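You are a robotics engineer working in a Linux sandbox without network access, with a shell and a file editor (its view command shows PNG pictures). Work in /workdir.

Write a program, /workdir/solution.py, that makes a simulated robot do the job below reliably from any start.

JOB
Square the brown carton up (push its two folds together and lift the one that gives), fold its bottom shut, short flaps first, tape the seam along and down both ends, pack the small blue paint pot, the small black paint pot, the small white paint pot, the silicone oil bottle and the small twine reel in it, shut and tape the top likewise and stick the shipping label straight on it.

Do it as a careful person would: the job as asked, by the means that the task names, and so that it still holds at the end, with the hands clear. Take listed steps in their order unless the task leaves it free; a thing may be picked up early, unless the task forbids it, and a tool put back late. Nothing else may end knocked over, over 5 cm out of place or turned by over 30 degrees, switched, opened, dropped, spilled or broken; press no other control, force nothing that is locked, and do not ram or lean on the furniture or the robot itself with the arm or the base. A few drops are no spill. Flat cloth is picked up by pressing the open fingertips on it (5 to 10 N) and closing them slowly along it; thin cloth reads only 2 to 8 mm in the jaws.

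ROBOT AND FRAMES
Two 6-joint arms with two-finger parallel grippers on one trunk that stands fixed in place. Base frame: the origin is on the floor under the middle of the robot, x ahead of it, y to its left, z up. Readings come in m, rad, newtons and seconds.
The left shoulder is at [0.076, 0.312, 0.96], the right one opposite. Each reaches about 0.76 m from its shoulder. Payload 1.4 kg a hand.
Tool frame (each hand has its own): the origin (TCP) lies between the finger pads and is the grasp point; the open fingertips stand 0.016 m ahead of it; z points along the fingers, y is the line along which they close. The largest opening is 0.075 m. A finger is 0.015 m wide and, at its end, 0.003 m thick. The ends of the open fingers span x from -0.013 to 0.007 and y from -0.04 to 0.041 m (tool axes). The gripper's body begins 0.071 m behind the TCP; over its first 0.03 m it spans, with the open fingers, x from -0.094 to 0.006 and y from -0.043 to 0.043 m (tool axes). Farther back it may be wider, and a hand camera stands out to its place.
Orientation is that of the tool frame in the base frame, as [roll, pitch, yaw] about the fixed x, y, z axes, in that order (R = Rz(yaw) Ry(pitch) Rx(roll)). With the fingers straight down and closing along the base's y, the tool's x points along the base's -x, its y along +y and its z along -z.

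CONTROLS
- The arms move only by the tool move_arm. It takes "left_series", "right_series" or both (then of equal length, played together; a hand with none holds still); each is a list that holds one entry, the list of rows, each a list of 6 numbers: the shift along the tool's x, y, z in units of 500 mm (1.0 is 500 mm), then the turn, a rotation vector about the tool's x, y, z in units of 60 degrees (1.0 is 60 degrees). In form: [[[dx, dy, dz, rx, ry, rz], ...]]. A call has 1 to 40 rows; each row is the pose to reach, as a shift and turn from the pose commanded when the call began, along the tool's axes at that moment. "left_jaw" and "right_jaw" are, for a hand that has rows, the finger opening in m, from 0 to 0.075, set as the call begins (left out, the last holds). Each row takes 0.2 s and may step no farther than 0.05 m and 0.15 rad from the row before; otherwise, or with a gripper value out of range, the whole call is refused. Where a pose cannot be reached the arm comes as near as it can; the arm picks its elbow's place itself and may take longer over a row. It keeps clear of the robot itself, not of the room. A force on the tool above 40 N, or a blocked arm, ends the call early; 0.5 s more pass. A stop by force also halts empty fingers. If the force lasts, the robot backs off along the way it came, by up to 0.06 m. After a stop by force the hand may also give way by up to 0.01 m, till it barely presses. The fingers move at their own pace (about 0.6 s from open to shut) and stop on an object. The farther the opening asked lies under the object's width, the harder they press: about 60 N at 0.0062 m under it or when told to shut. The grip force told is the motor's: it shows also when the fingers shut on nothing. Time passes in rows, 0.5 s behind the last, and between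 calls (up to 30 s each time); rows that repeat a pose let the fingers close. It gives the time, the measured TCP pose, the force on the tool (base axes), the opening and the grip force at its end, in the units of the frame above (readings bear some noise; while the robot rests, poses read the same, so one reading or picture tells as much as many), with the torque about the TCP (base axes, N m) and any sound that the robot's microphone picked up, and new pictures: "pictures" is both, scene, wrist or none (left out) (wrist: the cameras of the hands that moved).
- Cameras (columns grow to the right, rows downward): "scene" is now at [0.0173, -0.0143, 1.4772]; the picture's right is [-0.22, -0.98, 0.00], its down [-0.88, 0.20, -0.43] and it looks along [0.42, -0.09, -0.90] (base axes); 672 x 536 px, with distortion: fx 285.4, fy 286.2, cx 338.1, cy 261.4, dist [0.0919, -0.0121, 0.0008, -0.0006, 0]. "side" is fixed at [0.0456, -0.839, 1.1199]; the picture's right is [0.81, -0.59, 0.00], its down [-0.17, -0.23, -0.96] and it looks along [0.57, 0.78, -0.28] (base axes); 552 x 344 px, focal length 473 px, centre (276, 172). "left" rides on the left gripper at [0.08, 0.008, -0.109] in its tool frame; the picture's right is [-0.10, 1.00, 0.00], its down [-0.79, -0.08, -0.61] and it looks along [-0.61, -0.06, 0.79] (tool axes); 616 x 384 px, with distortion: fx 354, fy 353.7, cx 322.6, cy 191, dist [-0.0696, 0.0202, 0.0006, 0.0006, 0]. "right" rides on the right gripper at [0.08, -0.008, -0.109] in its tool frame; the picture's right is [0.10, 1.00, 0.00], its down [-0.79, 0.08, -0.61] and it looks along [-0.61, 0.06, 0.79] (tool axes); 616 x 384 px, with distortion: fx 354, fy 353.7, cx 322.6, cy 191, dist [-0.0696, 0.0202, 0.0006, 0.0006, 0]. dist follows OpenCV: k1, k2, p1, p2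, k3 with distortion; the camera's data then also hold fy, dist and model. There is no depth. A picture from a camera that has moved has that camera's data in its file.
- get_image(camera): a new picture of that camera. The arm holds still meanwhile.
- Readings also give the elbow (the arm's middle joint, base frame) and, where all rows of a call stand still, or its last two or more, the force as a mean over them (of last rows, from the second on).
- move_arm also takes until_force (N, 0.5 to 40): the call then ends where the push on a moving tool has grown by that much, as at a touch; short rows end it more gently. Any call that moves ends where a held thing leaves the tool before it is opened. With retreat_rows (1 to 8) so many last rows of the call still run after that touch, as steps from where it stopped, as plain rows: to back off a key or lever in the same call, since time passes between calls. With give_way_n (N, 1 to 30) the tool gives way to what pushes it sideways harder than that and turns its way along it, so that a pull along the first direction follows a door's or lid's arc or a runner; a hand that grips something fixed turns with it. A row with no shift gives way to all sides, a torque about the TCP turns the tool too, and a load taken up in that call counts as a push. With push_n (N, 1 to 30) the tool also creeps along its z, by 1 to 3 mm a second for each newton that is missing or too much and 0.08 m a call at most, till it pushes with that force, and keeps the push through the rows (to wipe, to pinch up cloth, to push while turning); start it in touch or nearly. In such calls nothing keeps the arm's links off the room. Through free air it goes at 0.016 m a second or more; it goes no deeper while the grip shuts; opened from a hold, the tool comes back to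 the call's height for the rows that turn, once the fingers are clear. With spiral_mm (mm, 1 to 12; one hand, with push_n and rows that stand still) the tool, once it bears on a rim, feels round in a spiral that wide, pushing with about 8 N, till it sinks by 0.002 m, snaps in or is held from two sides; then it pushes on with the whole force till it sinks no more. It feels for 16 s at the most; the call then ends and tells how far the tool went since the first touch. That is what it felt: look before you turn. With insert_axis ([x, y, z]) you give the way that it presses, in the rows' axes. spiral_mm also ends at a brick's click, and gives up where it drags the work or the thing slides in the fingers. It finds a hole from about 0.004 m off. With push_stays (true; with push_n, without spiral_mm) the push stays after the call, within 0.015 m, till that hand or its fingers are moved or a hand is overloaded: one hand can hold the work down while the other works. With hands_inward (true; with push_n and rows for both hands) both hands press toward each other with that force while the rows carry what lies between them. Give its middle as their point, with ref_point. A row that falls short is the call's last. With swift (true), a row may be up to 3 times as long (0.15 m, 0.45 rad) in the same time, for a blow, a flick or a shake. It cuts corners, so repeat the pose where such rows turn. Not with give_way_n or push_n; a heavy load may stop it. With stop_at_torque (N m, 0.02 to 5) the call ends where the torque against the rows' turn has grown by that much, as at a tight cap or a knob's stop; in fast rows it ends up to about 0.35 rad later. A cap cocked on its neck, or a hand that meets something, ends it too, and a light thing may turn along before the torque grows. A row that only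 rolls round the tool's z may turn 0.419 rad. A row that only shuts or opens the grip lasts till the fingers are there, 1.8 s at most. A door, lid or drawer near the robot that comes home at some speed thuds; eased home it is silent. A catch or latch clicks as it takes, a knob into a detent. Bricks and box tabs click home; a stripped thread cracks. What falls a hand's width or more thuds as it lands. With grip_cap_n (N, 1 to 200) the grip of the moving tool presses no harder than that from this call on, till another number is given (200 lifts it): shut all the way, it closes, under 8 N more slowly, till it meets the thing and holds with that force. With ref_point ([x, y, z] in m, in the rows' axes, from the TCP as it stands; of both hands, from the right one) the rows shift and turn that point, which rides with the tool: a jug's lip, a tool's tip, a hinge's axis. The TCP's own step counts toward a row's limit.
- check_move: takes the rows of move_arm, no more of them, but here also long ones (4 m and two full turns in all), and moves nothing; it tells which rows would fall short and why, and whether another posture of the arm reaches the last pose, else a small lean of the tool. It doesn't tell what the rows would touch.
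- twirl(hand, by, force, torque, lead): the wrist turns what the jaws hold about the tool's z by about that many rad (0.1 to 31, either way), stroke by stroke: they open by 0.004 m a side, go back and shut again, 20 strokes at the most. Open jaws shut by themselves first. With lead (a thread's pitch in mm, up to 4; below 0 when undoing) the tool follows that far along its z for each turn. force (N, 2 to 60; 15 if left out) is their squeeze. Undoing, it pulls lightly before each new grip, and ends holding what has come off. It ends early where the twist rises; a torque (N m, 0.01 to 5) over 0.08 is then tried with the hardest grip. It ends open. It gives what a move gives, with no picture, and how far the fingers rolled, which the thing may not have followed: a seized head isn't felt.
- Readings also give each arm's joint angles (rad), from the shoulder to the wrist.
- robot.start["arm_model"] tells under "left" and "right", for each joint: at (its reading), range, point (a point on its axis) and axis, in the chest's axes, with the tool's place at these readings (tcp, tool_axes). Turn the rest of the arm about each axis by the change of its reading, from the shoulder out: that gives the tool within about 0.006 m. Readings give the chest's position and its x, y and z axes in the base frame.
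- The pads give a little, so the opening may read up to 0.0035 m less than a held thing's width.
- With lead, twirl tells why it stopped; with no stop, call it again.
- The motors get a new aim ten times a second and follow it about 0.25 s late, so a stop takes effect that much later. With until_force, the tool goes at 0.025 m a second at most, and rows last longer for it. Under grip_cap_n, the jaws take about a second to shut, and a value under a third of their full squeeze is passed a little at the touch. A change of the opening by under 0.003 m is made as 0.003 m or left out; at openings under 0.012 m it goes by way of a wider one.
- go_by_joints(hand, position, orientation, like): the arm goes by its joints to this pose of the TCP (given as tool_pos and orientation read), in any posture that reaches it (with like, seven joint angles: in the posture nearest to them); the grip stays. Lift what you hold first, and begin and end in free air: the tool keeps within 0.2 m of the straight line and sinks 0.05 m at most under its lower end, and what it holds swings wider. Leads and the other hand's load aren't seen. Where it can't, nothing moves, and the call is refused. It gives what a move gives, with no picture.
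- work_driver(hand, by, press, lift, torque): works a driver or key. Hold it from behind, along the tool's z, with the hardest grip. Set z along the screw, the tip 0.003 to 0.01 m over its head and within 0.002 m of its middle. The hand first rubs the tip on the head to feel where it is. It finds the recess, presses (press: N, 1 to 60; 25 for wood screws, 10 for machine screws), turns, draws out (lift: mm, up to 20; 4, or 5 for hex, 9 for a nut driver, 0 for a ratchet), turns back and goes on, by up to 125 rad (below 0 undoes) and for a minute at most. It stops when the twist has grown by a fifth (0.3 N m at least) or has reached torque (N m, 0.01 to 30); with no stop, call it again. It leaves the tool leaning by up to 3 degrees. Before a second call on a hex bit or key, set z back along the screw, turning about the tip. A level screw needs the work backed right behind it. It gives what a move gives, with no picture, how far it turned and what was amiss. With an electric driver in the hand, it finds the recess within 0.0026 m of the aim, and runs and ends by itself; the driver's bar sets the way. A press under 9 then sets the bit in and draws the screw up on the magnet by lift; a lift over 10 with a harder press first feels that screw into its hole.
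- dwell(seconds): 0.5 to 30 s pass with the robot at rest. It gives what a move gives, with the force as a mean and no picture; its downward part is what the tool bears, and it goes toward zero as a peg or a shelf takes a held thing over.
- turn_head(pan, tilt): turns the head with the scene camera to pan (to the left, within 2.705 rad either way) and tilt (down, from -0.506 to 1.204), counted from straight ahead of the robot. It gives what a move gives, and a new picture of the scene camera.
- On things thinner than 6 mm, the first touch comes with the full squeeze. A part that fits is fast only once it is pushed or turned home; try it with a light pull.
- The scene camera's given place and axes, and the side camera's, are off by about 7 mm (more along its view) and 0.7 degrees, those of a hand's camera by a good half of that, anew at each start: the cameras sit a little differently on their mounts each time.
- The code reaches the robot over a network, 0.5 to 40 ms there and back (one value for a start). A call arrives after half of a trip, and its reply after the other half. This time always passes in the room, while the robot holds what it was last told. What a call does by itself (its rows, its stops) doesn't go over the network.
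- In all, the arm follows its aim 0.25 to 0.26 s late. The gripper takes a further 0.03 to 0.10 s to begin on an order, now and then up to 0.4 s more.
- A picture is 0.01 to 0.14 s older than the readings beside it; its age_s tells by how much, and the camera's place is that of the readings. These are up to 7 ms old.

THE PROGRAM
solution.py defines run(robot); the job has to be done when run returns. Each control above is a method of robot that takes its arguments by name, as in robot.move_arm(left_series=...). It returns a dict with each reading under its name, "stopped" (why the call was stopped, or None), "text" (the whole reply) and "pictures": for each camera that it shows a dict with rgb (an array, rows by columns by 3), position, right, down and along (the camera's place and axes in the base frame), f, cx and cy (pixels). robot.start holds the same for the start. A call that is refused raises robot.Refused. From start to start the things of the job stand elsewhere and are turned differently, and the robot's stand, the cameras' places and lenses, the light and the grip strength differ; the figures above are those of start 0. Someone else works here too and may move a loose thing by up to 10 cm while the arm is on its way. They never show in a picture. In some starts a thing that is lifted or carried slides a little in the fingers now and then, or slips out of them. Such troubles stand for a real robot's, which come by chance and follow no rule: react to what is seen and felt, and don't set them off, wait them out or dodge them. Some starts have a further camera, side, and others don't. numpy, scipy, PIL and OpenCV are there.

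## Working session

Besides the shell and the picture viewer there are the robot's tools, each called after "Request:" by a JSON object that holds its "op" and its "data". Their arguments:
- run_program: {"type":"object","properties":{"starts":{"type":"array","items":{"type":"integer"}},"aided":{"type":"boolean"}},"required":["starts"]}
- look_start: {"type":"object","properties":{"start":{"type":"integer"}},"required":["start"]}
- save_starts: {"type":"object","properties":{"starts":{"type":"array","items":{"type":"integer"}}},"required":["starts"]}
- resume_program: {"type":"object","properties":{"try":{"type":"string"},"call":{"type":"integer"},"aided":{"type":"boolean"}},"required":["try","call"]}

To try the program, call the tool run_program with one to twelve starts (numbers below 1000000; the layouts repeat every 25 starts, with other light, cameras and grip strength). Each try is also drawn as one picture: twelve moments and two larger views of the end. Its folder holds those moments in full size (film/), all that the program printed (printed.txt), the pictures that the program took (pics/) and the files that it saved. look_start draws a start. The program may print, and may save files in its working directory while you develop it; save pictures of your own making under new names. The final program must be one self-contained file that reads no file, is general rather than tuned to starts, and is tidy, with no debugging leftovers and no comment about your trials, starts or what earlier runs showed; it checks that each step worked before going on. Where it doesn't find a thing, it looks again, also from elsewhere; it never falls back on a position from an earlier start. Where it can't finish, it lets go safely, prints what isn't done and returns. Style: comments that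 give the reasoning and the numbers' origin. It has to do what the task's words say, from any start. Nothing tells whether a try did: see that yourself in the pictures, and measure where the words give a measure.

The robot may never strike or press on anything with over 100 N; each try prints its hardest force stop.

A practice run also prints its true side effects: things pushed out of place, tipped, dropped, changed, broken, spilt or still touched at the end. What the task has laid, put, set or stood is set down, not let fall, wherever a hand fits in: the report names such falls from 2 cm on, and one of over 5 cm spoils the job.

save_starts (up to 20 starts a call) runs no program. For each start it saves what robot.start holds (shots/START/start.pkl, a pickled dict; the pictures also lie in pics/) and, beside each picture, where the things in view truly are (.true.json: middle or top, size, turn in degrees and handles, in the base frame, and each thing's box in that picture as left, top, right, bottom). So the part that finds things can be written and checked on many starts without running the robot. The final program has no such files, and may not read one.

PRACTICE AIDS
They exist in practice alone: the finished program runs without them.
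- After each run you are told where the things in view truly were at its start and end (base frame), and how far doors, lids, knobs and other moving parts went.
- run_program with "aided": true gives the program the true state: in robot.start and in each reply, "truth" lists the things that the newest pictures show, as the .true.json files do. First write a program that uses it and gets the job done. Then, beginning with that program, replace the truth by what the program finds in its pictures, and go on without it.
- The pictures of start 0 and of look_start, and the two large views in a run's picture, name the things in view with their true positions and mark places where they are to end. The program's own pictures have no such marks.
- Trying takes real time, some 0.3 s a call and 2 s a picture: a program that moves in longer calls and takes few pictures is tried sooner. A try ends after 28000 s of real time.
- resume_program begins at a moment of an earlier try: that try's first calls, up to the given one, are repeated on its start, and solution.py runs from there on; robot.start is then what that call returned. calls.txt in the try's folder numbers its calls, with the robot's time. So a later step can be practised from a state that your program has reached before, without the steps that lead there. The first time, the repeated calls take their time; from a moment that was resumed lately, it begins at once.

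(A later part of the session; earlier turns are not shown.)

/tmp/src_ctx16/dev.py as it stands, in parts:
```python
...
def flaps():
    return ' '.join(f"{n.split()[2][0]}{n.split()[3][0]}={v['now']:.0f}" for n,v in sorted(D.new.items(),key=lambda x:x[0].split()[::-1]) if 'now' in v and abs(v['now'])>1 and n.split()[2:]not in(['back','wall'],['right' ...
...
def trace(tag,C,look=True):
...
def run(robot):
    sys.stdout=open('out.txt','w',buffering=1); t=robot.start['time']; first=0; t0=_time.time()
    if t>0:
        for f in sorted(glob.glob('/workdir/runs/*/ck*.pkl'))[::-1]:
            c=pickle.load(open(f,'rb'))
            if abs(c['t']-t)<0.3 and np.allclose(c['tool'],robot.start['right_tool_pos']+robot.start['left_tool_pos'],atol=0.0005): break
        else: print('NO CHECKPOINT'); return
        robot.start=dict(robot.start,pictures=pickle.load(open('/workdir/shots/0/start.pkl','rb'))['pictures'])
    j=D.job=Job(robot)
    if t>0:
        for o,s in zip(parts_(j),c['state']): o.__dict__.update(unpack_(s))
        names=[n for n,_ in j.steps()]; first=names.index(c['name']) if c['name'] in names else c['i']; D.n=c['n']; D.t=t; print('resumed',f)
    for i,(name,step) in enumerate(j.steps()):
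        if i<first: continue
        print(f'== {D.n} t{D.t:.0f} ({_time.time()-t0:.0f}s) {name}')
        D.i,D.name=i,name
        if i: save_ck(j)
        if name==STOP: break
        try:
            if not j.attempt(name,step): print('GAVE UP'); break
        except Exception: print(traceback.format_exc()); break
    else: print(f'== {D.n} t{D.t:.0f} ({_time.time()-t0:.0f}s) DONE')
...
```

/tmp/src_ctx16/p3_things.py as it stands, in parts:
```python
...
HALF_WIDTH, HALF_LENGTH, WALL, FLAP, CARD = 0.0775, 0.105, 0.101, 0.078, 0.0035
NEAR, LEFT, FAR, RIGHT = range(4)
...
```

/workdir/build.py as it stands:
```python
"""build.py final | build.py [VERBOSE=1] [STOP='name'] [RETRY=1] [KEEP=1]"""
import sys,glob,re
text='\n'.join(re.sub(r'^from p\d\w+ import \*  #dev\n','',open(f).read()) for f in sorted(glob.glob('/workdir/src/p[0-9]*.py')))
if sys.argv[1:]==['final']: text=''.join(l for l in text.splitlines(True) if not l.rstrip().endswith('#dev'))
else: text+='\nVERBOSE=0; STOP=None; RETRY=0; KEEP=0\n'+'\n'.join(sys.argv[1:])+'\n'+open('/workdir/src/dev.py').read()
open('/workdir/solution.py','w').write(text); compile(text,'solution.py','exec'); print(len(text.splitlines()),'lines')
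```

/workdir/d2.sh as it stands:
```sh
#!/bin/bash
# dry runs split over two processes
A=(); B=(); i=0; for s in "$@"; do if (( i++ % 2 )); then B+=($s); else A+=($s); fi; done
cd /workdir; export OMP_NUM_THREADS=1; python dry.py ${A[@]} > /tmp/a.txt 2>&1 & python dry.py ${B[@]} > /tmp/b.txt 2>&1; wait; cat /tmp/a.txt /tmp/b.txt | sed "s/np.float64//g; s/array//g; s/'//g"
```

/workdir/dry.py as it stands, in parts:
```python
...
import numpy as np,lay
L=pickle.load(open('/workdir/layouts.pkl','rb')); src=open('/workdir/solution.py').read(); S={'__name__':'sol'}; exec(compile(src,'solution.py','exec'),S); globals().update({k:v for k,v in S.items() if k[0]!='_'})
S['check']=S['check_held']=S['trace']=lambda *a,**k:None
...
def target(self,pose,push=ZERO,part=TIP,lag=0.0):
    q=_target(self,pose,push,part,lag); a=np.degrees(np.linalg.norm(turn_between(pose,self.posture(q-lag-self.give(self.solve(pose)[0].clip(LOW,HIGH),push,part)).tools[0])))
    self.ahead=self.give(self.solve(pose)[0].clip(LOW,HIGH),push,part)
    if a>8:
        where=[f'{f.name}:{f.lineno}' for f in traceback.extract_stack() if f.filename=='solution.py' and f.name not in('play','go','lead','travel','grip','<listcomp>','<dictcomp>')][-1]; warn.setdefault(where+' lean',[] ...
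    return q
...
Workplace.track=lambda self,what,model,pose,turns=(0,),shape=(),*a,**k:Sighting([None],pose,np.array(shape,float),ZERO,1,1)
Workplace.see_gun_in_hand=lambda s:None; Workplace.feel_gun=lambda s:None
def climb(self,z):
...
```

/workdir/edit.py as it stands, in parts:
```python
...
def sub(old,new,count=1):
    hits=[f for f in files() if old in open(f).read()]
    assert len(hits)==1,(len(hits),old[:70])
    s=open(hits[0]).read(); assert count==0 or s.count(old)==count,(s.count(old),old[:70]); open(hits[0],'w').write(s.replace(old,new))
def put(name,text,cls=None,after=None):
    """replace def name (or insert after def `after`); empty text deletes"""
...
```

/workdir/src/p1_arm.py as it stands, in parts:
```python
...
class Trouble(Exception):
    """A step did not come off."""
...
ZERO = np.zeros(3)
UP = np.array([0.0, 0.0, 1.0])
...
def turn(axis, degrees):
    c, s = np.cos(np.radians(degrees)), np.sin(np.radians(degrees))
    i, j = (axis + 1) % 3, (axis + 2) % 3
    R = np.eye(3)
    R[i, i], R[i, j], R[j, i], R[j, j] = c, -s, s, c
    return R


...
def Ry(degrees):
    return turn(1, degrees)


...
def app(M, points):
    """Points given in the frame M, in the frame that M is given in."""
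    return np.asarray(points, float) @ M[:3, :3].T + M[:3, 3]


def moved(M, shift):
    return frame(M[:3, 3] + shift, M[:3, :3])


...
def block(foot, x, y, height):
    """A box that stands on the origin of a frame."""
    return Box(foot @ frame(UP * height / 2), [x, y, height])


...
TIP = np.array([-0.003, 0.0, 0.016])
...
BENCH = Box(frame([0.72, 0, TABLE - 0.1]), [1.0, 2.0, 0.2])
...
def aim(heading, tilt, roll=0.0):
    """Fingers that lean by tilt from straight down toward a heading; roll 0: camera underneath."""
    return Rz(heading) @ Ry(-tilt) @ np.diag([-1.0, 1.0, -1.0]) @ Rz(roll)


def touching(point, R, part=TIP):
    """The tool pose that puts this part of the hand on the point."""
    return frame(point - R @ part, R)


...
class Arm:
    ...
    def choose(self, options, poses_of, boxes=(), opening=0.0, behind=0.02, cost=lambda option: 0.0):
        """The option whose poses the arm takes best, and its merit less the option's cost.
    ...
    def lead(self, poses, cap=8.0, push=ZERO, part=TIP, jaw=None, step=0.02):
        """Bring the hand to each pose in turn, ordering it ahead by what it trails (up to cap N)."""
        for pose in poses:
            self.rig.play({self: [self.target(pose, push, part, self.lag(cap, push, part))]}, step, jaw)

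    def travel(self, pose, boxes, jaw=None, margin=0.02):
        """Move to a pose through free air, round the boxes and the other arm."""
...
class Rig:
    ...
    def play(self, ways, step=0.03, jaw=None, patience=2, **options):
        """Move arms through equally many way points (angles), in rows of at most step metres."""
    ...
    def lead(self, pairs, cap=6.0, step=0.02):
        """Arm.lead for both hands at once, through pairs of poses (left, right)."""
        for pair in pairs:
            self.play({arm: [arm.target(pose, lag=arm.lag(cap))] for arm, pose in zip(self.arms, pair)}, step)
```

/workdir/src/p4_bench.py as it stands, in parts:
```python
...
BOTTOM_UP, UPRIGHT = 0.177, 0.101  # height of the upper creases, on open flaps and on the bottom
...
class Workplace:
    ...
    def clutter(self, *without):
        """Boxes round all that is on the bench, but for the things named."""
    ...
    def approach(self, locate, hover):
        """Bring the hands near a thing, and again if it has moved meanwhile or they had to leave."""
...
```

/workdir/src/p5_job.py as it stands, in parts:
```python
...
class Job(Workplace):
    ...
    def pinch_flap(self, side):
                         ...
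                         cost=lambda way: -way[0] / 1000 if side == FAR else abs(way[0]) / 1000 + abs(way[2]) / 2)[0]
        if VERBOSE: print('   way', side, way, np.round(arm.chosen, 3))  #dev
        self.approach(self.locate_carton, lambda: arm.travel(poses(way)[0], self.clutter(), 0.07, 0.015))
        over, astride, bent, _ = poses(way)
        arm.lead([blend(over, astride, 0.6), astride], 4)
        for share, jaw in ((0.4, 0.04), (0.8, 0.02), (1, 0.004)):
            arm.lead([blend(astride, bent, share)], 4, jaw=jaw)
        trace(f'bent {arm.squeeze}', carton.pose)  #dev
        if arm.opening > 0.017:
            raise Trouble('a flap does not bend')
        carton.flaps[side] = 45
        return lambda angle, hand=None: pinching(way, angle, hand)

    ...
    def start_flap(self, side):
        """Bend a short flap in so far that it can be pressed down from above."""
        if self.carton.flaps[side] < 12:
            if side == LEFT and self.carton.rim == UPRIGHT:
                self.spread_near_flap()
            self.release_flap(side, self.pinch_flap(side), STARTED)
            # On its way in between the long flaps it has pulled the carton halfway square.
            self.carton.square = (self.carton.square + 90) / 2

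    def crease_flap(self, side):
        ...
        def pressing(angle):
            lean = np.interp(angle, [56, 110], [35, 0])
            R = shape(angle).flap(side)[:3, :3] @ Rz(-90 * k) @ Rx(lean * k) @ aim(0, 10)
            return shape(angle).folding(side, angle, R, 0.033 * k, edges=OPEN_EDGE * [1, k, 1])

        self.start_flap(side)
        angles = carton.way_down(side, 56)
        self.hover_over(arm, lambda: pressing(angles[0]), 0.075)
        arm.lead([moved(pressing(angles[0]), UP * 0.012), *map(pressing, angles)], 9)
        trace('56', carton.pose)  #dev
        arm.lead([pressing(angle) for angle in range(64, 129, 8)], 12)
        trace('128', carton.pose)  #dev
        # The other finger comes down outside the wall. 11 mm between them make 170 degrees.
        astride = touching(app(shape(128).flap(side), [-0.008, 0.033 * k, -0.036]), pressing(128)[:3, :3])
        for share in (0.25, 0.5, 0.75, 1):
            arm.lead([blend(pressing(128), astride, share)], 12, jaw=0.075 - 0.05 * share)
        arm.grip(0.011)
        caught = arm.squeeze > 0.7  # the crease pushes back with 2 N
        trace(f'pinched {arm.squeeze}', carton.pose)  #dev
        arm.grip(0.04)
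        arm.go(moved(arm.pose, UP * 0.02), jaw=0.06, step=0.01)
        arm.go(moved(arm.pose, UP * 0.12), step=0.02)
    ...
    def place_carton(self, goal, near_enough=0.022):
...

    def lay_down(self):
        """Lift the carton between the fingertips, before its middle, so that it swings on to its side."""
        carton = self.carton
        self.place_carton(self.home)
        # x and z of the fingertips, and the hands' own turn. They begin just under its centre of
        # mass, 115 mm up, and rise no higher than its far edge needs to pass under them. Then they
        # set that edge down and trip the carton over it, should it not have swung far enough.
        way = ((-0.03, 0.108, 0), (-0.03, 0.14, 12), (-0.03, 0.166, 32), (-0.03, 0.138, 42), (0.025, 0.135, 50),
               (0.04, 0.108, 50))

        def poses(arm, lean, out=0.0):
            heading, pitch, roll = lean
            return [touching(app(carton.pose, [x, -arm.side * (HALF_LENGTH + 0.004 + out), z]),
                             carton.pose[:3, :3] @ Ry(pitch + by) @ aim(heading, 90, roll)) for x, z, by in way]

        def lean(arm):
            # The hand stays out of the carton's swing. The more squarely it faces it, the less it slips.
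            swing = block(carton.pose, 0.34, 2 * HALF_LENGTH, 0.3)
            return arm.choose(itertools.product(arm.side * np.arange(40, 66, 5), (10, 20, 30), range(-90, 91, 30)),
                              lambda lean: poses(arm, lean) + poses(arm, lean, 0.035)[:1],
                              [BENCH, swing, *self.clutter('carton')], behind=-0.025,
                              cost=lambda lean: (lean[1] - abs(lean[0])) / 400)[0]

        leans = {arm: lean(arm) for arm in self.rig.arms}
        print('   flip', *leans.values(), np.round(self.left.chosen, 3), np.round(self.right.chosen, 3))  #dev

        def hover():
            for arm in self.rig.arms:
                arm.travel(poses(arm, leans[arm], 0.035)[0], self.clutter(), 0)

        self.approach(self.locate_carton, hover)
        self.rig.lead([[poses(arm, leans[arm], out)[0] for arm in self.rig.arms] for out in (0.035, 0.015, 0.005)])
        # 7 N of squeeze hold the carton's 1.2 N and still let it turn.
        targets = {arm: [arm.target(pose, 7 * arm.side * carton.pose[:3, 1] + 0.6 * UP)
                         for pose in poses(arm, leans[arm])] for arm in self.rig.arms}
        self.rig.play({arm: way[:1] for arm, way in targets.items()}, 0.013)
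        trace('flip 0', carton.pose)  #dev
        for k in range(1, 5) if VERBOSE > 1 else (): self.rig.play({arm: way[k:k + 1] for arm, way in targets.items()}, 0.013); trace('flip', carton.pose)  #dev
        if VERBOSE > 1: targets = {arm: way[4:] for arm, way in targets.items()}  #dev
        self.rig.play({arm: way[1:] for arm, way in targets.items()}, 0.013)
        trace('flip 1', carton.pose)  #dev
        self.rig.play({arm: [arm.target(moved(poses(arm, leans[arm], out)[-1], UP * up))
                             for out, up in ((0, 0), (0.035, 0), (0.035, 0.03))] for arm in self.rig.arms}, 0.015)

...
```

```bash
cd /workdir && cat > /tmp/e.py <<'EOF'
from edit import *
sub('''        if arm.opening > 0.017:
            raise Trouble('a flap does not bend')
''','')
sub('''        trace('56', carton.pose)  #dev
''','''        trace('56', carton.pose)  #dev
        if arm.pose[2, 3] > pressing(56)[2, 3] + 0.022:
            carton.flaps[side] = 0
            raise Trouble('a flap does not bend')
''')
sub("            if side == LEFT and self.carton.rim == UPRIGHT:\n","            if side == LEFT and self.carton.rim == UPRIGHT or self.misses:\n")
put('lay_down','''
    def lay_down(self):
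        """Lift the carton between the fingertips, before its middle, and swing it on to its side."""
        carton, arms = self.carton, self.rig.arms
        self.place_carton(self.home)
        # x and z of the fingertips, and the hands' own turn. They begin just under its centre of
        # mass, 115 mm up, and rise till its far edge, 152 mm from them, passes under them. Then they
        # set that edge down and trip the carton over it, should it not have swung far enough.
        way = ((-0.03, 0.108, 0), (-0.03, 0.125, 0), (-0.03, 0.145, 12), (-0.03, 0.162, 30), (-0.03, 0.165, 50),
               (-0.03, 0.152, 50), (0.0, 0.144, 50), (0.03, 0.133, 50), (0.045, 0.11, 50))

        def poses(arm, lean, out=0.0):
            heading, pitch, roll = lean
            return [touching(app(carton.pose, [x, -arm.side * (HALF_LENGTH + 0.004 + out), z]),
                             carton.pose[:3, :3] @ Ry(pitch + by) @ aim(heading, 90, roll)) for x, z, by in way]

        def lean(arm):
            # The hand stays out of the carton's swing. The more squarely it faces it, the less it slips.
            swing = block(carton.pose, 0.34, 2 * HALF_LENGTH, 0.3)
            return arm.choose(itertools.product(arm.side * np.arange(40, 66, 5), (10, 20, 30), range(-90, 91, 30)),
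                              lambda lean: poses(arm, lean)[::2] + poses(arm, lean, 0.035)[:1],
                              [BENCH, swing, *self.clutter('carton')], behind=-0.025,
                              cost=lambda lean: (lean[1] - abs(lean[0])) / 400)[0]

        leans = {arm: lean(arm) for arm in arms}
        print('   flip', *leans.values(), np.round(self.left.chosen, 3), np.round(self.right.chosen, 3))  #dev

        def hover():
            for arm in arms:
                arm.travel(poses(arm, leans[arm], 0.035)[0], self.clutter(), 0)

        self.approach(self.locate_carton, hover)
        self.rig.lead([[poses(arm, leans[arm], out)[0] for arm in arms] for out in (0.035, 0.015, 0.005)])
        across, ahead = carton.pose[:3, 1], {arm: ZERO for arm in arms}
        for pair in zip(*[poses(arm, leans[arm]) for arm in arms]):
            # 7 N of squeeze hold the carton's 1.2 N and still let it turn.
            self.rig.play({arm: [arm.target(moved(pose, ahead[arm]), 7 * arm.side * across + 0.6 * UP)]
                           for arm, pose in zip(arms, pair)}, 0.013)
            # The joints' friction keeps a hand up to 25 mm behind; it is led by that, but not pressed down.
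            for arm, pose in zip(arms, pair):
                miss = app(arm.pose, TIP) - app(pose, TIP)
                ahead[arm] = (ahead[arm] - miss + across * (across @ miss)).clip([-0.02, -0.02, -0.012], 0.025)
            trace('flip', carton.pose)  #dev
        self.rig.play({arm: [arm.target(moved(poses(arm, leans[arm], out)[-1], UP * up))
                             for out, up in ((0, 0), (0.035, 0), (0.035, 0.03))] for arm in arms}, 0.015)
''','Job')
EOF
PYTHONPATH=. python /tmp/e.py && sed -i 's/Workplace.see_gun_in_hand=lambda s:None/Workplace.see_gun_in_hand=lambda s:s.grip/' dry.py && python build.py VERBOSE=1 RETRY=1 && cat > dryhook.py <<'EOF'
job.steps=lambda f=job.steps: f()[:3]
EOF
time ./d2.sh $(seq 0 24) | grep -v "^    {}" | cut -c1-200; rm dryhook.py
```

```text
2571 lines
# 0   rest [ 0.28 -0.75] 15 flat [ 0.46 -0.18] 0 ((-80, 42, -90), ([0.989, 0.017])) ((62, 45, 90), ([0.439, 0.022])) home [ 0.455 -0.225]
   leans (-80, 42, -90) -0.01 [0.989 0.017] 62 45 90 [0.439 0.022]
# 2   rest [ 0.3  -0.77] 5 flat [ 0.49 -0.24] 10 ((-80, 30, 90), ([0.122, 0.001])) ((35, 45, 90), ([0.213, 0.023])) home [ 0.445 -0.263]
   leans (-80, 30, 90) -0.22 [0.122 0.001] 35 45 90 [0.213 0.023]
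    {push_folds:1673 room: 1, push_folds:1678 room: -13, push_folds:1691 room: 2}
# 4   rest [ 0.22 -0.77] 5 flat [ 0.49  -0.225] 0 ((-80, 42, -90), ([0.626, 0.016])) ((53, 45, 90), ([0.411, 0.04 ])) home [ 0.455 -0.225]
   leans (-80, 42, -90) -0.01 [0.626 0.016] 53 45 90 [0.411 0.04 ]
    {push_folds:1678 room: -3}
# 6   rest [ 0.22 -0.77] 15 flat [ 0.49 -0.18] 0 ((-80, 42, -90), ([0.801, 0.016])) ((62, 45, 90), ([0.362, 0.052])) home [ 0.455 -0.225]
   leans (-80, 42, -90) -0.01 [0.801 0.016] 62 45 90 [0.362 0.052]
    {push_folds:1678 room: -1}
# 8   rest [ 0.22 -0.77] 20 flat [ 0.49 -0.18] 0 ((-80, 42, -90), ([0.801, 0.017])) ((62, 45, 90), ([0.362, 0.052])) home [ 0.455 -0.225]
   leans (-80, 42, -90) -0.01 [0.801 0.017] 62 45 90 [0.362 0.052]
# 10   rest [ 0.22 -0.77] 30 flat [ 0.49 -0.18] 0 ((-80, 42, -90), ([0.801, 0.017])) ((62, 45, 90), ([0.362, 0.054])) home [ 0.455 -0.225]
   leans (-80, 42, -90) -0.01 [0.801 0.017] 62 45 90 [0.362 0.054]
# 12   rest [ 0.24 -0.77] 0 flat [ 0.49 -0.24] 0 ((-80, 42, -90), ([0.551, 0.017])) ((53, 45, 90), ([0.243, 0.035])) home [ 0.455 -0.225]
   leans (-80, 42, -90) -0.01 [0.551 0.017] 53 45 90 [0.243 0.035]
    {push_folds:1678 room: 0}
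# 14   rest [ 0.3  -0.75] 10 flat [ 0.49 -0.18] 0 ((-80, 42, -90), ([0.801, 0.017])) ((62, 45, 90), ([0.362, 0.032])) home [ 0.455 -0.225]
   leans (-80, 42, -90) -0.01 [0.801 0.017] 62 45 90 [0.362 0.032]
    {push_folds:1678 room: 3}
# 16   rest [ 0.22 -0.75] 0 flat [ 0.49  -0.195] 0 ((-80, 42, -90), ([0.749, 0.016])) ((62, 45, 90), ([0.267, 0.049])) home [ 0.455 -0.225]
   leans (-80, 42, -90) -0.01 [0.749 0.016] 62 45 90 [0.267 0.049]
    {push_folds:1678 room: 1}
# 18   rest [ 0.28 -0.73] 5 flat [ 0.43 -0.18] 10 ((-80, 42, 90), ([0.147, 0.013])) ((53, 45, 90), ([0.388, 0.032])) home [ 0.455 -0.225]
   leans (-80, 42, 90) -0.03 [0.147 0.013] 53 45 90 [0.388 0.032]
    {push_folds:1678 room: 4}
# 20   rest [ 0.22 -0.77] 0 flat [ 0.46 -0.27] 10 ((-80, 36, 90), ([0.208, 0.01 ])) ((35, 45, 90), ([0.156, 0.034])) home [ 0.455 -0.225]
   leans (-80, 36, 90) -0.09 [0.208 0.01 ] 35 45 90 [0.156 0.034]
    {push_folds:1678 room: -9}
# 22   rest [ 0.3  -0.75] 30 flat [ 0.49 -0.18] 10 ((-80, 42, -90), ([1.041, 0.017])) ((44, 45, 90), ([0.376, 0.026])) home [ 0.455 -0.225]
   leans (-80, 42, -90) -0.01 [1.041 0.017] 44 45 90 [0.376 0.026]
# 24   rest [ 0.3  -0.77] 5 flat [ 0.49 -0.24] -10 ((-70, 42, -90), ([0.325, 0.016])) ((62, 45, 90), ([0.479, 0.029])) home [ 0.455 -0.225]
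   leans (-70, 42, -90) -0.01 [0.325 0.016] 62 45 90 [0.479 0.029]
    {push_folds:1678 room: -1}
# 1   rest [ 0.28 -0.75] 5 flat [ 0.49 -0.18] 0 ((-80, 42, -90), ([0.801, 0.016])) ((62, 45, 90), ([0.362, 0.038])) home [ 0.455 -0.225]
   leans (-80, 42, -90) -0.01 [0.801 0.016] 62 45 90 [0.362 0.038]
# 3   rest [ 0.22 -0.75] 0 flat [ 0.46 -0.27] 10 ((-80, 36, 90), ([0.208, 0.008])) ((35, 45, 90), ([0.156, 0.018])) home [ 0.452 -0.23 ]
   leans (-80, 36, 90) -0.12 [0.208 0.008] 35 45 90 [0.156 0.018]
    {push_folds:1678 room: -13}
# 5   rest [ 0.24 -0.77] 0 flat [ 0.46 -0.18] 0 ((-80, 42, -90), ([0.989, 0.017])) ((62, 45, 90), ([0.439, 0.059])) home [ 0.455 -0.225]
   leans (-80, 42, -90) -0.01 [0.989 0.017] 62 45 90 [0.439 0.059]
# 7   rest [ 0.24 -0.77] 0 flat [ 0.46  -0.195] 0 ((-70, 42, -90), ([1.01 , 0.015])) ((62, 45, 90), ([0.362, 0.047])) home [ 0.455 -0.225]
   leans (-70, 42, -90) -0.01 [1.01  0.015] 62 45 90 [0.362 0.047]
# 9   rest [ 0.22 -0.77] 0 flat [ 0.49 -0.24] 10 ((-80, 42, 90), ([0.149, 0.01 ])) ((35, 45, 90), ([0.213, 0.058])) home [ 0.453 -0.228]
   leans (-80, 42, 90) -0.06 [0.149 0.01 ] 35 45 90 [0.213 0.058]
    {push_folds:1678 room: -13}
# 11   rest [ 0.24 -0.77] 0 flat [ 0.49 -0.27] -10 ((-70, 48, -90), ([0.301, 0.017])) ((62, 38, 90), ([0.375, 0.017])) home [ 0.455 -0.225]
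   leans (-70, 48, -90) -0.03 [0.301 0.017] 62 38 90 [0.375 0.017]
    {push_folds:1678 room: 0}
# 13   rest [ 0.22 -0.77] 10 flat [ 0.49 -0.18] 0 ((-80, 42, -90), ([0.801, 0.017])) ((62, 45, 90), ([0.362, 0.058])) home [ 0.455 -0.225]
   leans (-80, 42, -90) -0.01 [0.801 0.017] 62 45 90 [0.362 0.058]
# 15   rest [ 0.24 -0.77] 20 flat [ 0.49 -0.18] 0 ((-80, 42, -90), ([0.801, 0.017])) ((62, 45, 90), ([0.362, 0.044])) home [ 0.455 -0.225]
   leans (-80, 42, -90) -0.01 [0.801 0.017] 62 45 90 [0.362 0.044]
# 17   rest [ 0.32 -0.77] 5 flat [ 0.49  -0.255] -10 ((-60, 42, -90), ([0.529, 0.013])) ((62, 45, 90), ([0.398, 0.016])) home [ 0.466 -0.225]
   leans (-60, 42, -90) -0.04 [0.529 0.013] 62 45 90 [0.398 0.016]
    {push_folds:1678 room: 4}
# 19   rest [ 0.22 -0.77] 0 flat [ 0.43  -0.255] 0 ((-80, 42, -90), ([0.913, 0.004])) ((53, 45, 90), ([0.362, 0.024])) home [ 0.41  -0.293]
   leans (-80, 42, -90) -0.15 [0.913 0.004] 53 45 90 [0.362 0.024]
    {push_folds:1673 room: 3, push_folds:1678 room: -2, push_folds:1691 room: -2}
# 21   rest [ 0.22 -0.75] 0 flat [ 0.49 -0.18] 0 ((-80, 42, -90), ([0.801, 0.017])) ((62, 45, 90), ([0.362, 0.058])) home [ 0.455 -0.225]
   leans (-80, 42, -90) -0.01 [0.801 0.017] 62 45 90 [0.362 0.058]
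# 23   rest [ 0.28 -0.75] 5 flat [ 0.49 -0.24] -10 ((-70, 42, -90), ([0.325, 0.016])) ((44, 45, 90), ([0.757, 0.016])) home [ 0.455 -0.225]
   leans (-70, 42, -90) -0.01 [0.325 0.016] 44 45 90 [0.757 0.016]
    {push_folds:1678 room: -1}
real	1m32.676s
user	2m54.784s
sys	0m2.247s
```

```bash
cd /workdir && sed -i "s/    q=_target(self,pose,push,part,lag); a=np.degrees/    q=_target(self,pose,push,part,lag); push=push*min(1,8\/(np.linalg.norm(push)+1e-6)); q=_target(self,pose,push,part,lag); a=np.degrees/" dry.py && time ./d2.sh 2 19 3 17 20 0 | grep -v "^   leans\|way \|grasp\|tilt \|relay\|on feeder" | cut -c1-260
```

```text
# 2   rest [ 0.3  -0.77] 5 flat [ 0.49 -0.24] 10 ((-80, 30, 90), ([0.122, 0.001])) ((35, 45, 90), ([0.213, 0.023])) home [ 0.445 -0.263]
   bar lean (20, 55) [0.145 0.153]
  FAILED tape the first half of the bottom seam the carton has slid from under the fingers [tape_half:2022, hold_flaps:2010]
    {push_folds:1673 room: 1, push_folds:1678 room: -8, push_folds:1691 room: 2}
# 3   rest [ 0.22 -0.75] 0 flat [ 0.46 -0.27] 10 ((-80, 36, 90), ([0.208, 0.008])) ((35, 45, 90), ([0.156, 0.018])) home [ 0.452 -0.23 ]
   bar lean (20, 55) [0.226 0.154]
  FAILED tape the first half of the bottom seam the carton has slid from under the fingers [tape_half:2022, hold_flaps:2010]
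    {push_folds:1678 room: -2}
# 20   rest [ 0.22 -0.77] 0 flat [ 0.46 -0.27] 10 ((-80, 36, 90), ([0.208, 0.01 ])) ((35, 45, 90), ([0.156, 0.034])) home [ 0.455 -0.225]
   bar lean (20, 55) [0.237 0.154]
  FAILED tape the first half of the bottom seam the carton has slid from under the fingers [tape_half:2022, hold_flaps:2010]
    {push_folds:1678 room: -2}
# 19   rest [ 0.22 -0.77] 0 flat [ 0.43  -0.255] 0 ((-80, 42, -90), ([0.913, 0.004])) ((53, 45, 90), ([0.362, 0.024])) home [ 0.41  -0.293]
   bar lean (10, 55) [0.24  0.116]
  FAILED tape the first half of the bottom seam the carton has slid from under the fingers [tape_half:2022, hold_flaps:2010]
    {push_folds:1673 room: 3, push_folds:1678 room: -2, push_folds:1691 room: -2}
# 17   rest [ 0.32 -0.77] 5 flat [ 0.49  -0.255] -10 ((-60, 42, -90), ([0.529, 0.013])) ((62, 45, 90), ([0.398, 0.016])) home [ 0.466 -0.225]
   bar lean (20, 55) [0.237 0.154]
  FAILED tape the first half of the bottom seam the carton has slid from under the fingers [tape_half:2022, hold_flaps:2010]
    {}
# 0   rest [ 0.28 -0.75] 15 flat [ 0.46 -0.18] 0 ((-80, 42, -90), ([0.989, 0.017])) ((62, 45, 90), ([0.439, 0.022])) home [ 0.455 -0.225]
   bar lean (20, 55) [0.237 0.153]
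  FAILED tape the first half of the bottom seam the carton has slid from under the fingers [tape_half:2022, hold_flaps:2010]
    {}
real	0m27.717s
user	0m54.126s
sys	0m0.754s
```

```bash
cd /workdir && grep -H " held [0-9]* l" runs/11[0-9]_*/out.txt runs/105*/out.txt | sed 's/  */ /g; s/runs.//; s/.out.txt//' | cut -c1-70; grep -n "ahead" dry.py | head
```

```text
115_start32: 805 held 38 l [ -0. 63. 113.] o44 F[1. 1. 9.] r [ 47. -56
115_start32: 899 held 39 l [ -0. 63. 113.] o44 F[ 2. 1. 11.]
116_start30: 871 held 39 l [ 2. 62. 110.] o44 F[ 1. 1. 13.] r [ 48. -5
116_start30: 977 held 38 l [ 1. 65. 110.] o44 F[0. 2. 9.] bb=90 rb=96 
117_start26: 308 held 40 l [ 1. 67. 190.] o43 F[ 2. 1. 10.] r [ 48. -6
117_start26: 400 held 39 l [ 1. 69. 189.] o43 F[-0. 3. 11.]
117_start26: 843 held 39 l [ 2. 61. 113.] o44 F[ 3. 0. 11.] r [ 43. -5
117_start26: 954 held 39 l [ 0. 62. 113.] o44 F[ 2. -0. 9.] r [ 40. -5
117_start26: 1060 held 39 l [ -0. 64. 113.] o44 F[ 2. 1. 11.]
117_start28: 391 held 39 l [ 2. 70. 190.] o43 F[ 1. 1. 12.] r [ 52. -6
117_start28: 485 held 39 l [ 1. 70. 191.] o44 F[ 1. 2. 10.]
117_start28: 948 held 39 l [ 2. 62. 114.] o44 F[ 2. 2. 11.] r [ 42. -5
117_start28: 1044 held 38 l [ 0. 64. 114.] o44 F[-0. 2. 10.]
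117_start35: 288 held 39 l [ 2. 68. 187.] o44 F[-1. 3. 9.] r [ 43. -59
117_start35: 363 held 39 l [ -0. 70. 187.] o44 F[0. 2. 9.] r [ 38. -61
117_start35: 462 held 38 l [ 0. 71. 187.] o44 F[0. 2. 9.]
117_start35: 504 held 38 l [ 2. 73. 188.] o44 F[ 2. 1. 11.]
117_start35: 546 held 38 l [ 1. 72. 187.] o44 F[1. 1. 9.]
117_start35: 588 held 38 l [ 0. 72. 188.] o44 F[ 1. 1. 10.]
117_start42: 335 held 39 l [ 1. 67. 183.] o44 F[ 2. -1. 12.] r [ 97. -
117_start42: 422 held 36 l [ -5. 68. 167.] o44 F[ 2. -2. 9.]
117_start42: 499 held 35 l [ -8. 69. 167.] o44 F[ 1. -1. 9.]
117_start42: 577 held 37 l [ -7. 64. 167.] o44 F[-3. 3. 8.]
117_start45: 328 held 39 l [ 3. 70. 190.] o44 F[1. 2. 9.] r [ 98. -47.
117_start45: 419 held 38 l [ 5. 73. 185.] o44 F[ 0. 2. 10.] r [ 43. -5
117_start45: 512 held 39 l [ 3. 71. 189.] o44 F[ 2. 1. 10.]
13:        Q=angles_for(arm.side,tools); Q=Q-arm.__dict__.get("ahead",0); fr=[f for f in traceback.extract_stack() if f.filename=='solution.py']; where=[f'{f.name}:{f.lineno}' for f in fr if f.name not in('play','go','lead','travel','grip')][-1]
25:    self.ahead=self.give(self.solve(pose)[0].clip(LOW,HIGH),push,part)
```

```bash
cd /workdir && sed -i "s/src=open('\/workdir\/solution.py').read();/src=open('\/workdir\/solution.py').read().replace('abs(x) > 0.014 or not 0.045 < y < 0.095','False');/" dry.py && time ./d2.sh 2 19 3 17 20 0 | grep -v "^   leans\|way \|grasp\|tilt \|relay\|on feeder" | cut -c1-360
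```

```text
# 2   rest [ 0.3  -0.77] 5 flat [ 0.49 -0.24] 10 ((-80, 30, 90), ([0.122, 0.001])) ((35, 45, 90), ([0.213, 0.023])) home [ 0.445 -0.263]
   bar lean (20, 55) [0.145 0.153]
   heard 0 0
   heard 0 0
   flip (np.int64(-65), 10, -30) (np.int64(45), 20, 90) [0.137 0.027] [0.18  0.014]
   bar lean (20, 55) [0.145 0.135]
   heard 0 0
   heard 0 0
  FAILED stick the label on the label is still on its feeder [stick_label:2223, take_label:2204]
    {push_folds:1673 room: 1, push_folds:1678 room: -8, push_folds:1691 room: 2, hover:2279 lean: -26, wring:2285 lean: -21, wring:2294 lean: -15, pack:2168 carton: -9, pack:2175 carton: -1, <lambda>:2192 carton: 1}
# 3   rest [ 0.22 -0.75] 0 flat [ 0.46 -0.27] 10 ((-80, 36, 90), ([0.208, 0.008])) ((35, 45, 90), ([0.156, 0.018])) home [ 0.452 -0.23 ]
   bar lean (20, 55) [0.226 0.154]
   heard 0 0
   heard 0 0
   flip (np.int64(-60), 20, 90) (np.int64(40), 10, 0) [0.139 0.015] [0.136 0.021]
   bar lean (20, 55) [0.226 0.137]
   heard 0 0
   heard 0 0
  FAILED stick the label on the label is still on its feeder [stick_label:2223, take_label:2204]
    {push_folds:1678 room: -2, hover:2279 lean: -28, wring:2285 lean: -23, wring:2294 lean: -17, lay_down:2354 room: -1, pack:2168 carton: -9, pack:2175 carton: -1, hover:2279 room: 3, wring:2285 room: -3, wring:2295 room: 2}
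# 20   rest [ 0.22 -0.77] 0 flat [ 0.46 -0.27] 10 ((-80, 36, 90), ([0.208, 0.01 ])) ((35, 45, 90), ([0.156, 0.034])) home [ 0.455 -0.225]
   bar lean (20, 55) [0.237 0.154]
   heard 0 0
   heard 0 0
   flip (np.int64(-65), 30, -30) (np.int64(40), 10, 0) [0.385 0.014] [0.15  0.021]
   bar lean (20, 55) [0.237 0.139]
   heard 0 0
   heard 0 0
  FAILED stick the label on the label is still on its feeder [stick_label:2223, take_label:2204]
    {push_folds:1678 room: -2, hover:2279 lean: -28, wring:2285 lean: -24, wring:2294 lean: -18, wring:2285 room: -5, lay_down:2354 room: 3, pack:2168 carton: -9, pack:2175 carton: -1, hover:2279 room: 1, wring:2295 room: 2}
# 19   rest [ 0.22 -0.77] 0 flat [ 0.43  -0.255] 0 ((-80, 42, -90), ([0.913, 0.004])) ((53, 45, 90), ([0.362, 0.024])) home [ 0.41  -0.293]
   bar lean (10, 55) [0.24  0.116]
   heard 0 0
   heard 0 0
   flip (np.int64(-55), 10, -30) (np.int64(40), 10, 30) [0.149 0.017] [0.099 0.015]
   bar lean (10, 55) [0.24  0.107]
   heard 0 0
    NARROW 0 left
   heard 0 0
  FAILED stick the label on the label is still on its feeder [stick_label:2223, take_label:2204]
    {push_folds:1673 room: 3, push_folds:1678 room: -2, push_folds:1691 room: -2, hover:2279 lean: -23, wring:2294 lean: -13, wring:2285 lean: -19, lay_down:2354 room: -3, pack:2168 carton: -10, pack:2175 carton: -1, wring:2285 room: 5}
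# 17   rest [ 0.32 -0.77] 5 flat [ 0.49  -0.255] -10 ((-60, 42, -90), ([0.529, 0.013])) ((62, 45, 90), ([0.398, 0.016])) home [ 0.466 -0.225]
   bar lean (20, 55) [0.237 0.154]
   heard 0 0
   heard 0 0
   flip (np.int64(-65), 10, -30) (np.int64(40), 10, 0) [0.119 0.024] [0.165 0.021]
   bar lean (20, 55) [0.237 0.147]
   heard 0 0
   heard 0 0
  FAILED stick the label on the label is still on its feeder [stick_label:2223, take_label:2204]
    {hover:2279 lean: -31, wring:2285 lean: -26, wring:2294 lean: -20, pack:2168 carton: -9, pack:2175 carton: -1}
# 0   rest [ 0.28 -0.75] 15 flat [ 0.46 -0.18] 0 ((-80, 42, -90), ([0.989, 0.017])) ((62, 45, 90), ([0.439, 0.022])) home [ 0.455 -0.225]
   bar lean (20, 55) [0.237 0.153]
   heard 0 0
   heard 0 0
   flip (np.int64(-65), 20, -60) (np.int64(40), 10, 0) [0.172 0.028] [0.15  0.021]
   bar lean (20, 55) [0.237 0.153]
   heard 0 0
   heard 0 0
  FAILED stick the label on the label is still on its feeder [stick_label:2223, take_label:2204]
    {hover:2279 lean: -28, wring:2285 lean: -24, wring:2294 lean: -18, pack:2168 carton: -9, pack:2175 carton: -1}
real	1m43.845s
user	3m1.009s
sys	0m0.838s
```

```bash
cd /workdir && sed -i 's/if name==STOP: break/if STOP and name in STOP: break/' src/dev.py && python build.py VERBOSE=2 RETRY=1 "STOP=('turn the carton round for the rest of the bottom seam','pack the blue paint pot')" && grep "^==\|ck " runs/117_start42/out.txt | sed -n 5,14p
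```

```text
2572 lines
    138 back r [-16. -85. 139.] o8 F[1. 0. 0.]
== 141 t291 (293s) stand it up
== 158 t324 (325s) fold the bottom flaps
   ck 158
   ck 205
   ck 259
== 303 t516 (521s) tape the first half of the bottom seam
   ck 303
   ck 402
   ck 487
```

Request:
{"op": "resume_program", "data": {"try": "117_start42", "call": 303, "aided": true}}

```text
start 42: the program ran to its end; ended at 776 s after 186 calls; force stops 0; side effects: none; picture: runs/118_start42/film.png
truly, at the start (base frame, m): small blue paint pot middle [0.447, -0.011, 0.776], turned 87.0 degrees; brown carton inside top [0.479, -0.235, 0.821], turned -87.0 degrees; small black paint pot middle [0.44, 0.066, 0.776], turned 95.0 degrees; small white paint pot middle [0.433, 0.144, 0.776], turned 103.0 degrees; silicone oil bottle middle [0.524, 0.029, 0.783], turned 95.0 degrees; small twine reel middle [0.516, 0.118, 0.772], turned -85.0 degrees; shipping label middle [0.666, 0.014, 0.815], turned -94.0 degrees; brown carton left bottom flap middle [0.436, -0.209, 0.748], turned to 0.0 degrees (shut 90.0, open 0.0); brown carton front bottom flap middle [0.434, -0.237, 0.742], turned to 0.0 degrees (shut 90.0, open 0.0); brown carton left wall middle [0.522, -0.205, 0.748], turned to 2.0 degrees (shut 90.0, open 0.0); brown carton back bottom flap middle [0.442, -0.392, 0.751], turned to 0.0 degrees (shut 90.0, open 0.0); brown carton right bottom flap middle [0.448, -0.419, 0.744], turned to -0.0 degrees (shut 90.0, open 0.0); brown carton back wall middle [0.532, -0.387, 0.751], turned to 178.0 degrees (shut 90.0, open 0.0); brown carton left top flap middle [0.609, -0.2, 0.748], turned to 0.0 degrees (shut 90.0, open 0.0); order board middle [0.482, 0.07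, 0.743], turned 95.0 degrees; brown carton front top flap middle [0.614, -0.228, 0.742], turned to 0.0 degrees (shut 90.0, open 0.0)
truly, at the end (base frame, m): brown carton middle [0.406, -0.222, 0.869], turned -91.0 degrees; small blue paint pot middle [0.447, -0.011, 0.776], turned 87.0 degrees; brown carton inside top [0.485, -0.224, 0.914], turned -91.0 degrees; small black paint pot middle [0.44, 0.066, 0.776], turned 95.0 degrees; small white paint pot middle [0.433, 0.144, 0.776], turned 103.0 degrees; silicone oil bottle middle [0.524, 0.029, 0.783], turned 95.0 degrees; small twine reel middle [0.516, 0.118, 0.772], turned -85.0 degrees; shipping label middle [0.666, 0.014, 0.815], turned -94.0 degrees
truly, parts that move: brown carton left bottom flap turns from 90 (shut) to 0 (open) degrees: 0 at the start, 0 to 170.1 on the way, 94.9 at the end; brown carton front bottom flap turns from 90 (shut) to 0 (open) degrees: 0 at the start, -6.9 to 90.5 on the way, 90.4 at the end; brown carton left wall turns from 90 (shut) to 0 (open) degrees: 2 at the start, 2 to 135 on the way, 87.8 at the end; brown carton back bottom flap turns from 90 (shut) to 0 (open) degrees: 0 at the start, -29.9 to 90.4 on the way, 90.4 at the end; brown carton right bottom flap turns from 90 (shut) to 0 (open) degrees: -0 at the start, -0 to 169.3 on the way, 92.8 at the end; brown carton back wall turns from 90 (shut) to 0 (open) degrees: 178 at the start, 45 to 178 on the way, 92.2 at the end; brown carton left top flap turns from 90 (shut) to 0 (open) degrees: 0 at the start, -0.1 to 0 on the way, -0 at the end; brown carton front top flap turns from 90 (shut) to 0 (open) degrees: 0 at the start, -2.3 to 12.5 on the way, 2.3 at the end
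```

Request:
{"op": "resume_program", "data": {"try": "117_start28", "call": 545, "aided": true}}

```text
start 28: the program ran to its end; ended at 992 s after 65 calls; force stops 0; side effects: none; picture: runs/119_start28/film.png
truly, at the start (base frame, m): brown carton middle [0.37, -0.211, 0.742], turned -87.0 degrees; small blue paint pot middle [0.431, 0.11, 0.776], turned -114.0 degrees; brown carton inside top [0.326, -0.213, 0.821], turned -87.0 degrees; small black paint pot middle [0.41, 0.035, 0.776], turned -106.0 degrees; small white paint pot middle [0.389, -0.04, 0.776], turned -98.0 degrees; silicone oil bottle middle [0.345, 0.1, 0.783], turned -106.0 degrees; small twine reel middle [0.321, 0.013, 0.772], turned 74.0 degrees; shipping label middle [0.535, -0.023, 0.815], turned -99.0 degrees; brown carton left wall middle [0.369, -0.183, 0.748], turned to 2.0 degrees (shut 90.0, open 0.0); brown carton left bottom flap middle [0.283, -0.188, 0.748], turned to 0.0 degrees (shut 90.0, open 0.0); brown carton front bottom flap middle [0.28, -0.216, 0.742], turned to 0.0 degrees (shut 90.0, open 0.0); brown carton left top flap middle [0.455, -0.179, 0.748], turned to 0.0 degrees (shut 90.0, open 0.0); brown carton front top flap middle [0.46, -0.206, 0.742], turned to 0.0 degrees (shut 90.0, open 0.0); brown carton back wall middle [0.379, -0.365, 0.751], turned to 178.0 degrees (shut 90.0, open 0.0); brown carton back bottom flap middle [0.289, -0.37, 0.751], turned to 0.0 degrees (shut 90.0, open 0.0); brown carton right wall middle [0.38, -0.393, 0.744], turned to 2.0 degrees (shut 90.0, open 0.0)
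truly, at the end (base frame, m): brown carton middle [0.371, -0.238, 0.792], turned 94.0 degrees; small blue paint pot middle [0.431, 0.112, 0.776], turned -113.0 degrees; small black paint pot middle [0.41, 0.037, 0.776], turned -105.0 degrees; small white paint pot middle [0.387, -0.037, 0.776], turned -93.0 degrees; silicone oil bottle middle [0.345, 0.102, 0.783], turned -105.0 degrees; small twine reel middle [0.321, 0.015, 0.772], turned 75.0 degrees; shipping label middle [0.536, -0.023, 0.815], turned -99.0 degrees; red tape gun middle [0.31, -0.73, 0.769], turned 1.0 degrees
truly, parts that move: brown carton left wall turns from 90 (shut) to 0 (open) degrees: 2 at the start, 2 to 135 on the way, 87.5 at the end; brown carton left bottom flap turns from 90 (shut) to 0 (open) degrees: 0 at the start, 0 to 169.1 on the way, 95.9 at the end; brown carton front bottom flap turns from 90 (shut) to 0 (open) degrees: 0 at the start, -9.2 to 90.5 on the way, 90.3 at the end; brown carton left top flap turns from 90 (shut) to 0 (open) degrees: 0 at the start, 0 to 1.5 on the way, 0.4 at the end; brown carton front top flap turns from 90 (shut) to 0 (open) degrees: 0 at the start, -2.6 to 4.4 on the way, 1.1 at the end; brown carton back wall turns from 90 (shut) to 0 (open) degrees: 178 at the start, 45 to 178 on the way, 92.5 at the end; brown carton back bottom flap turns from 90 (shut) to 0 (open) degrees: 0 at the start, -27.7 to 90.5 on the way, 90.3 at the end; brown carton right wall turns from 90 (shut) to 0 (open) degrees: 2 at the start, 2 to 135 on the way, 87.5 at the end
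```

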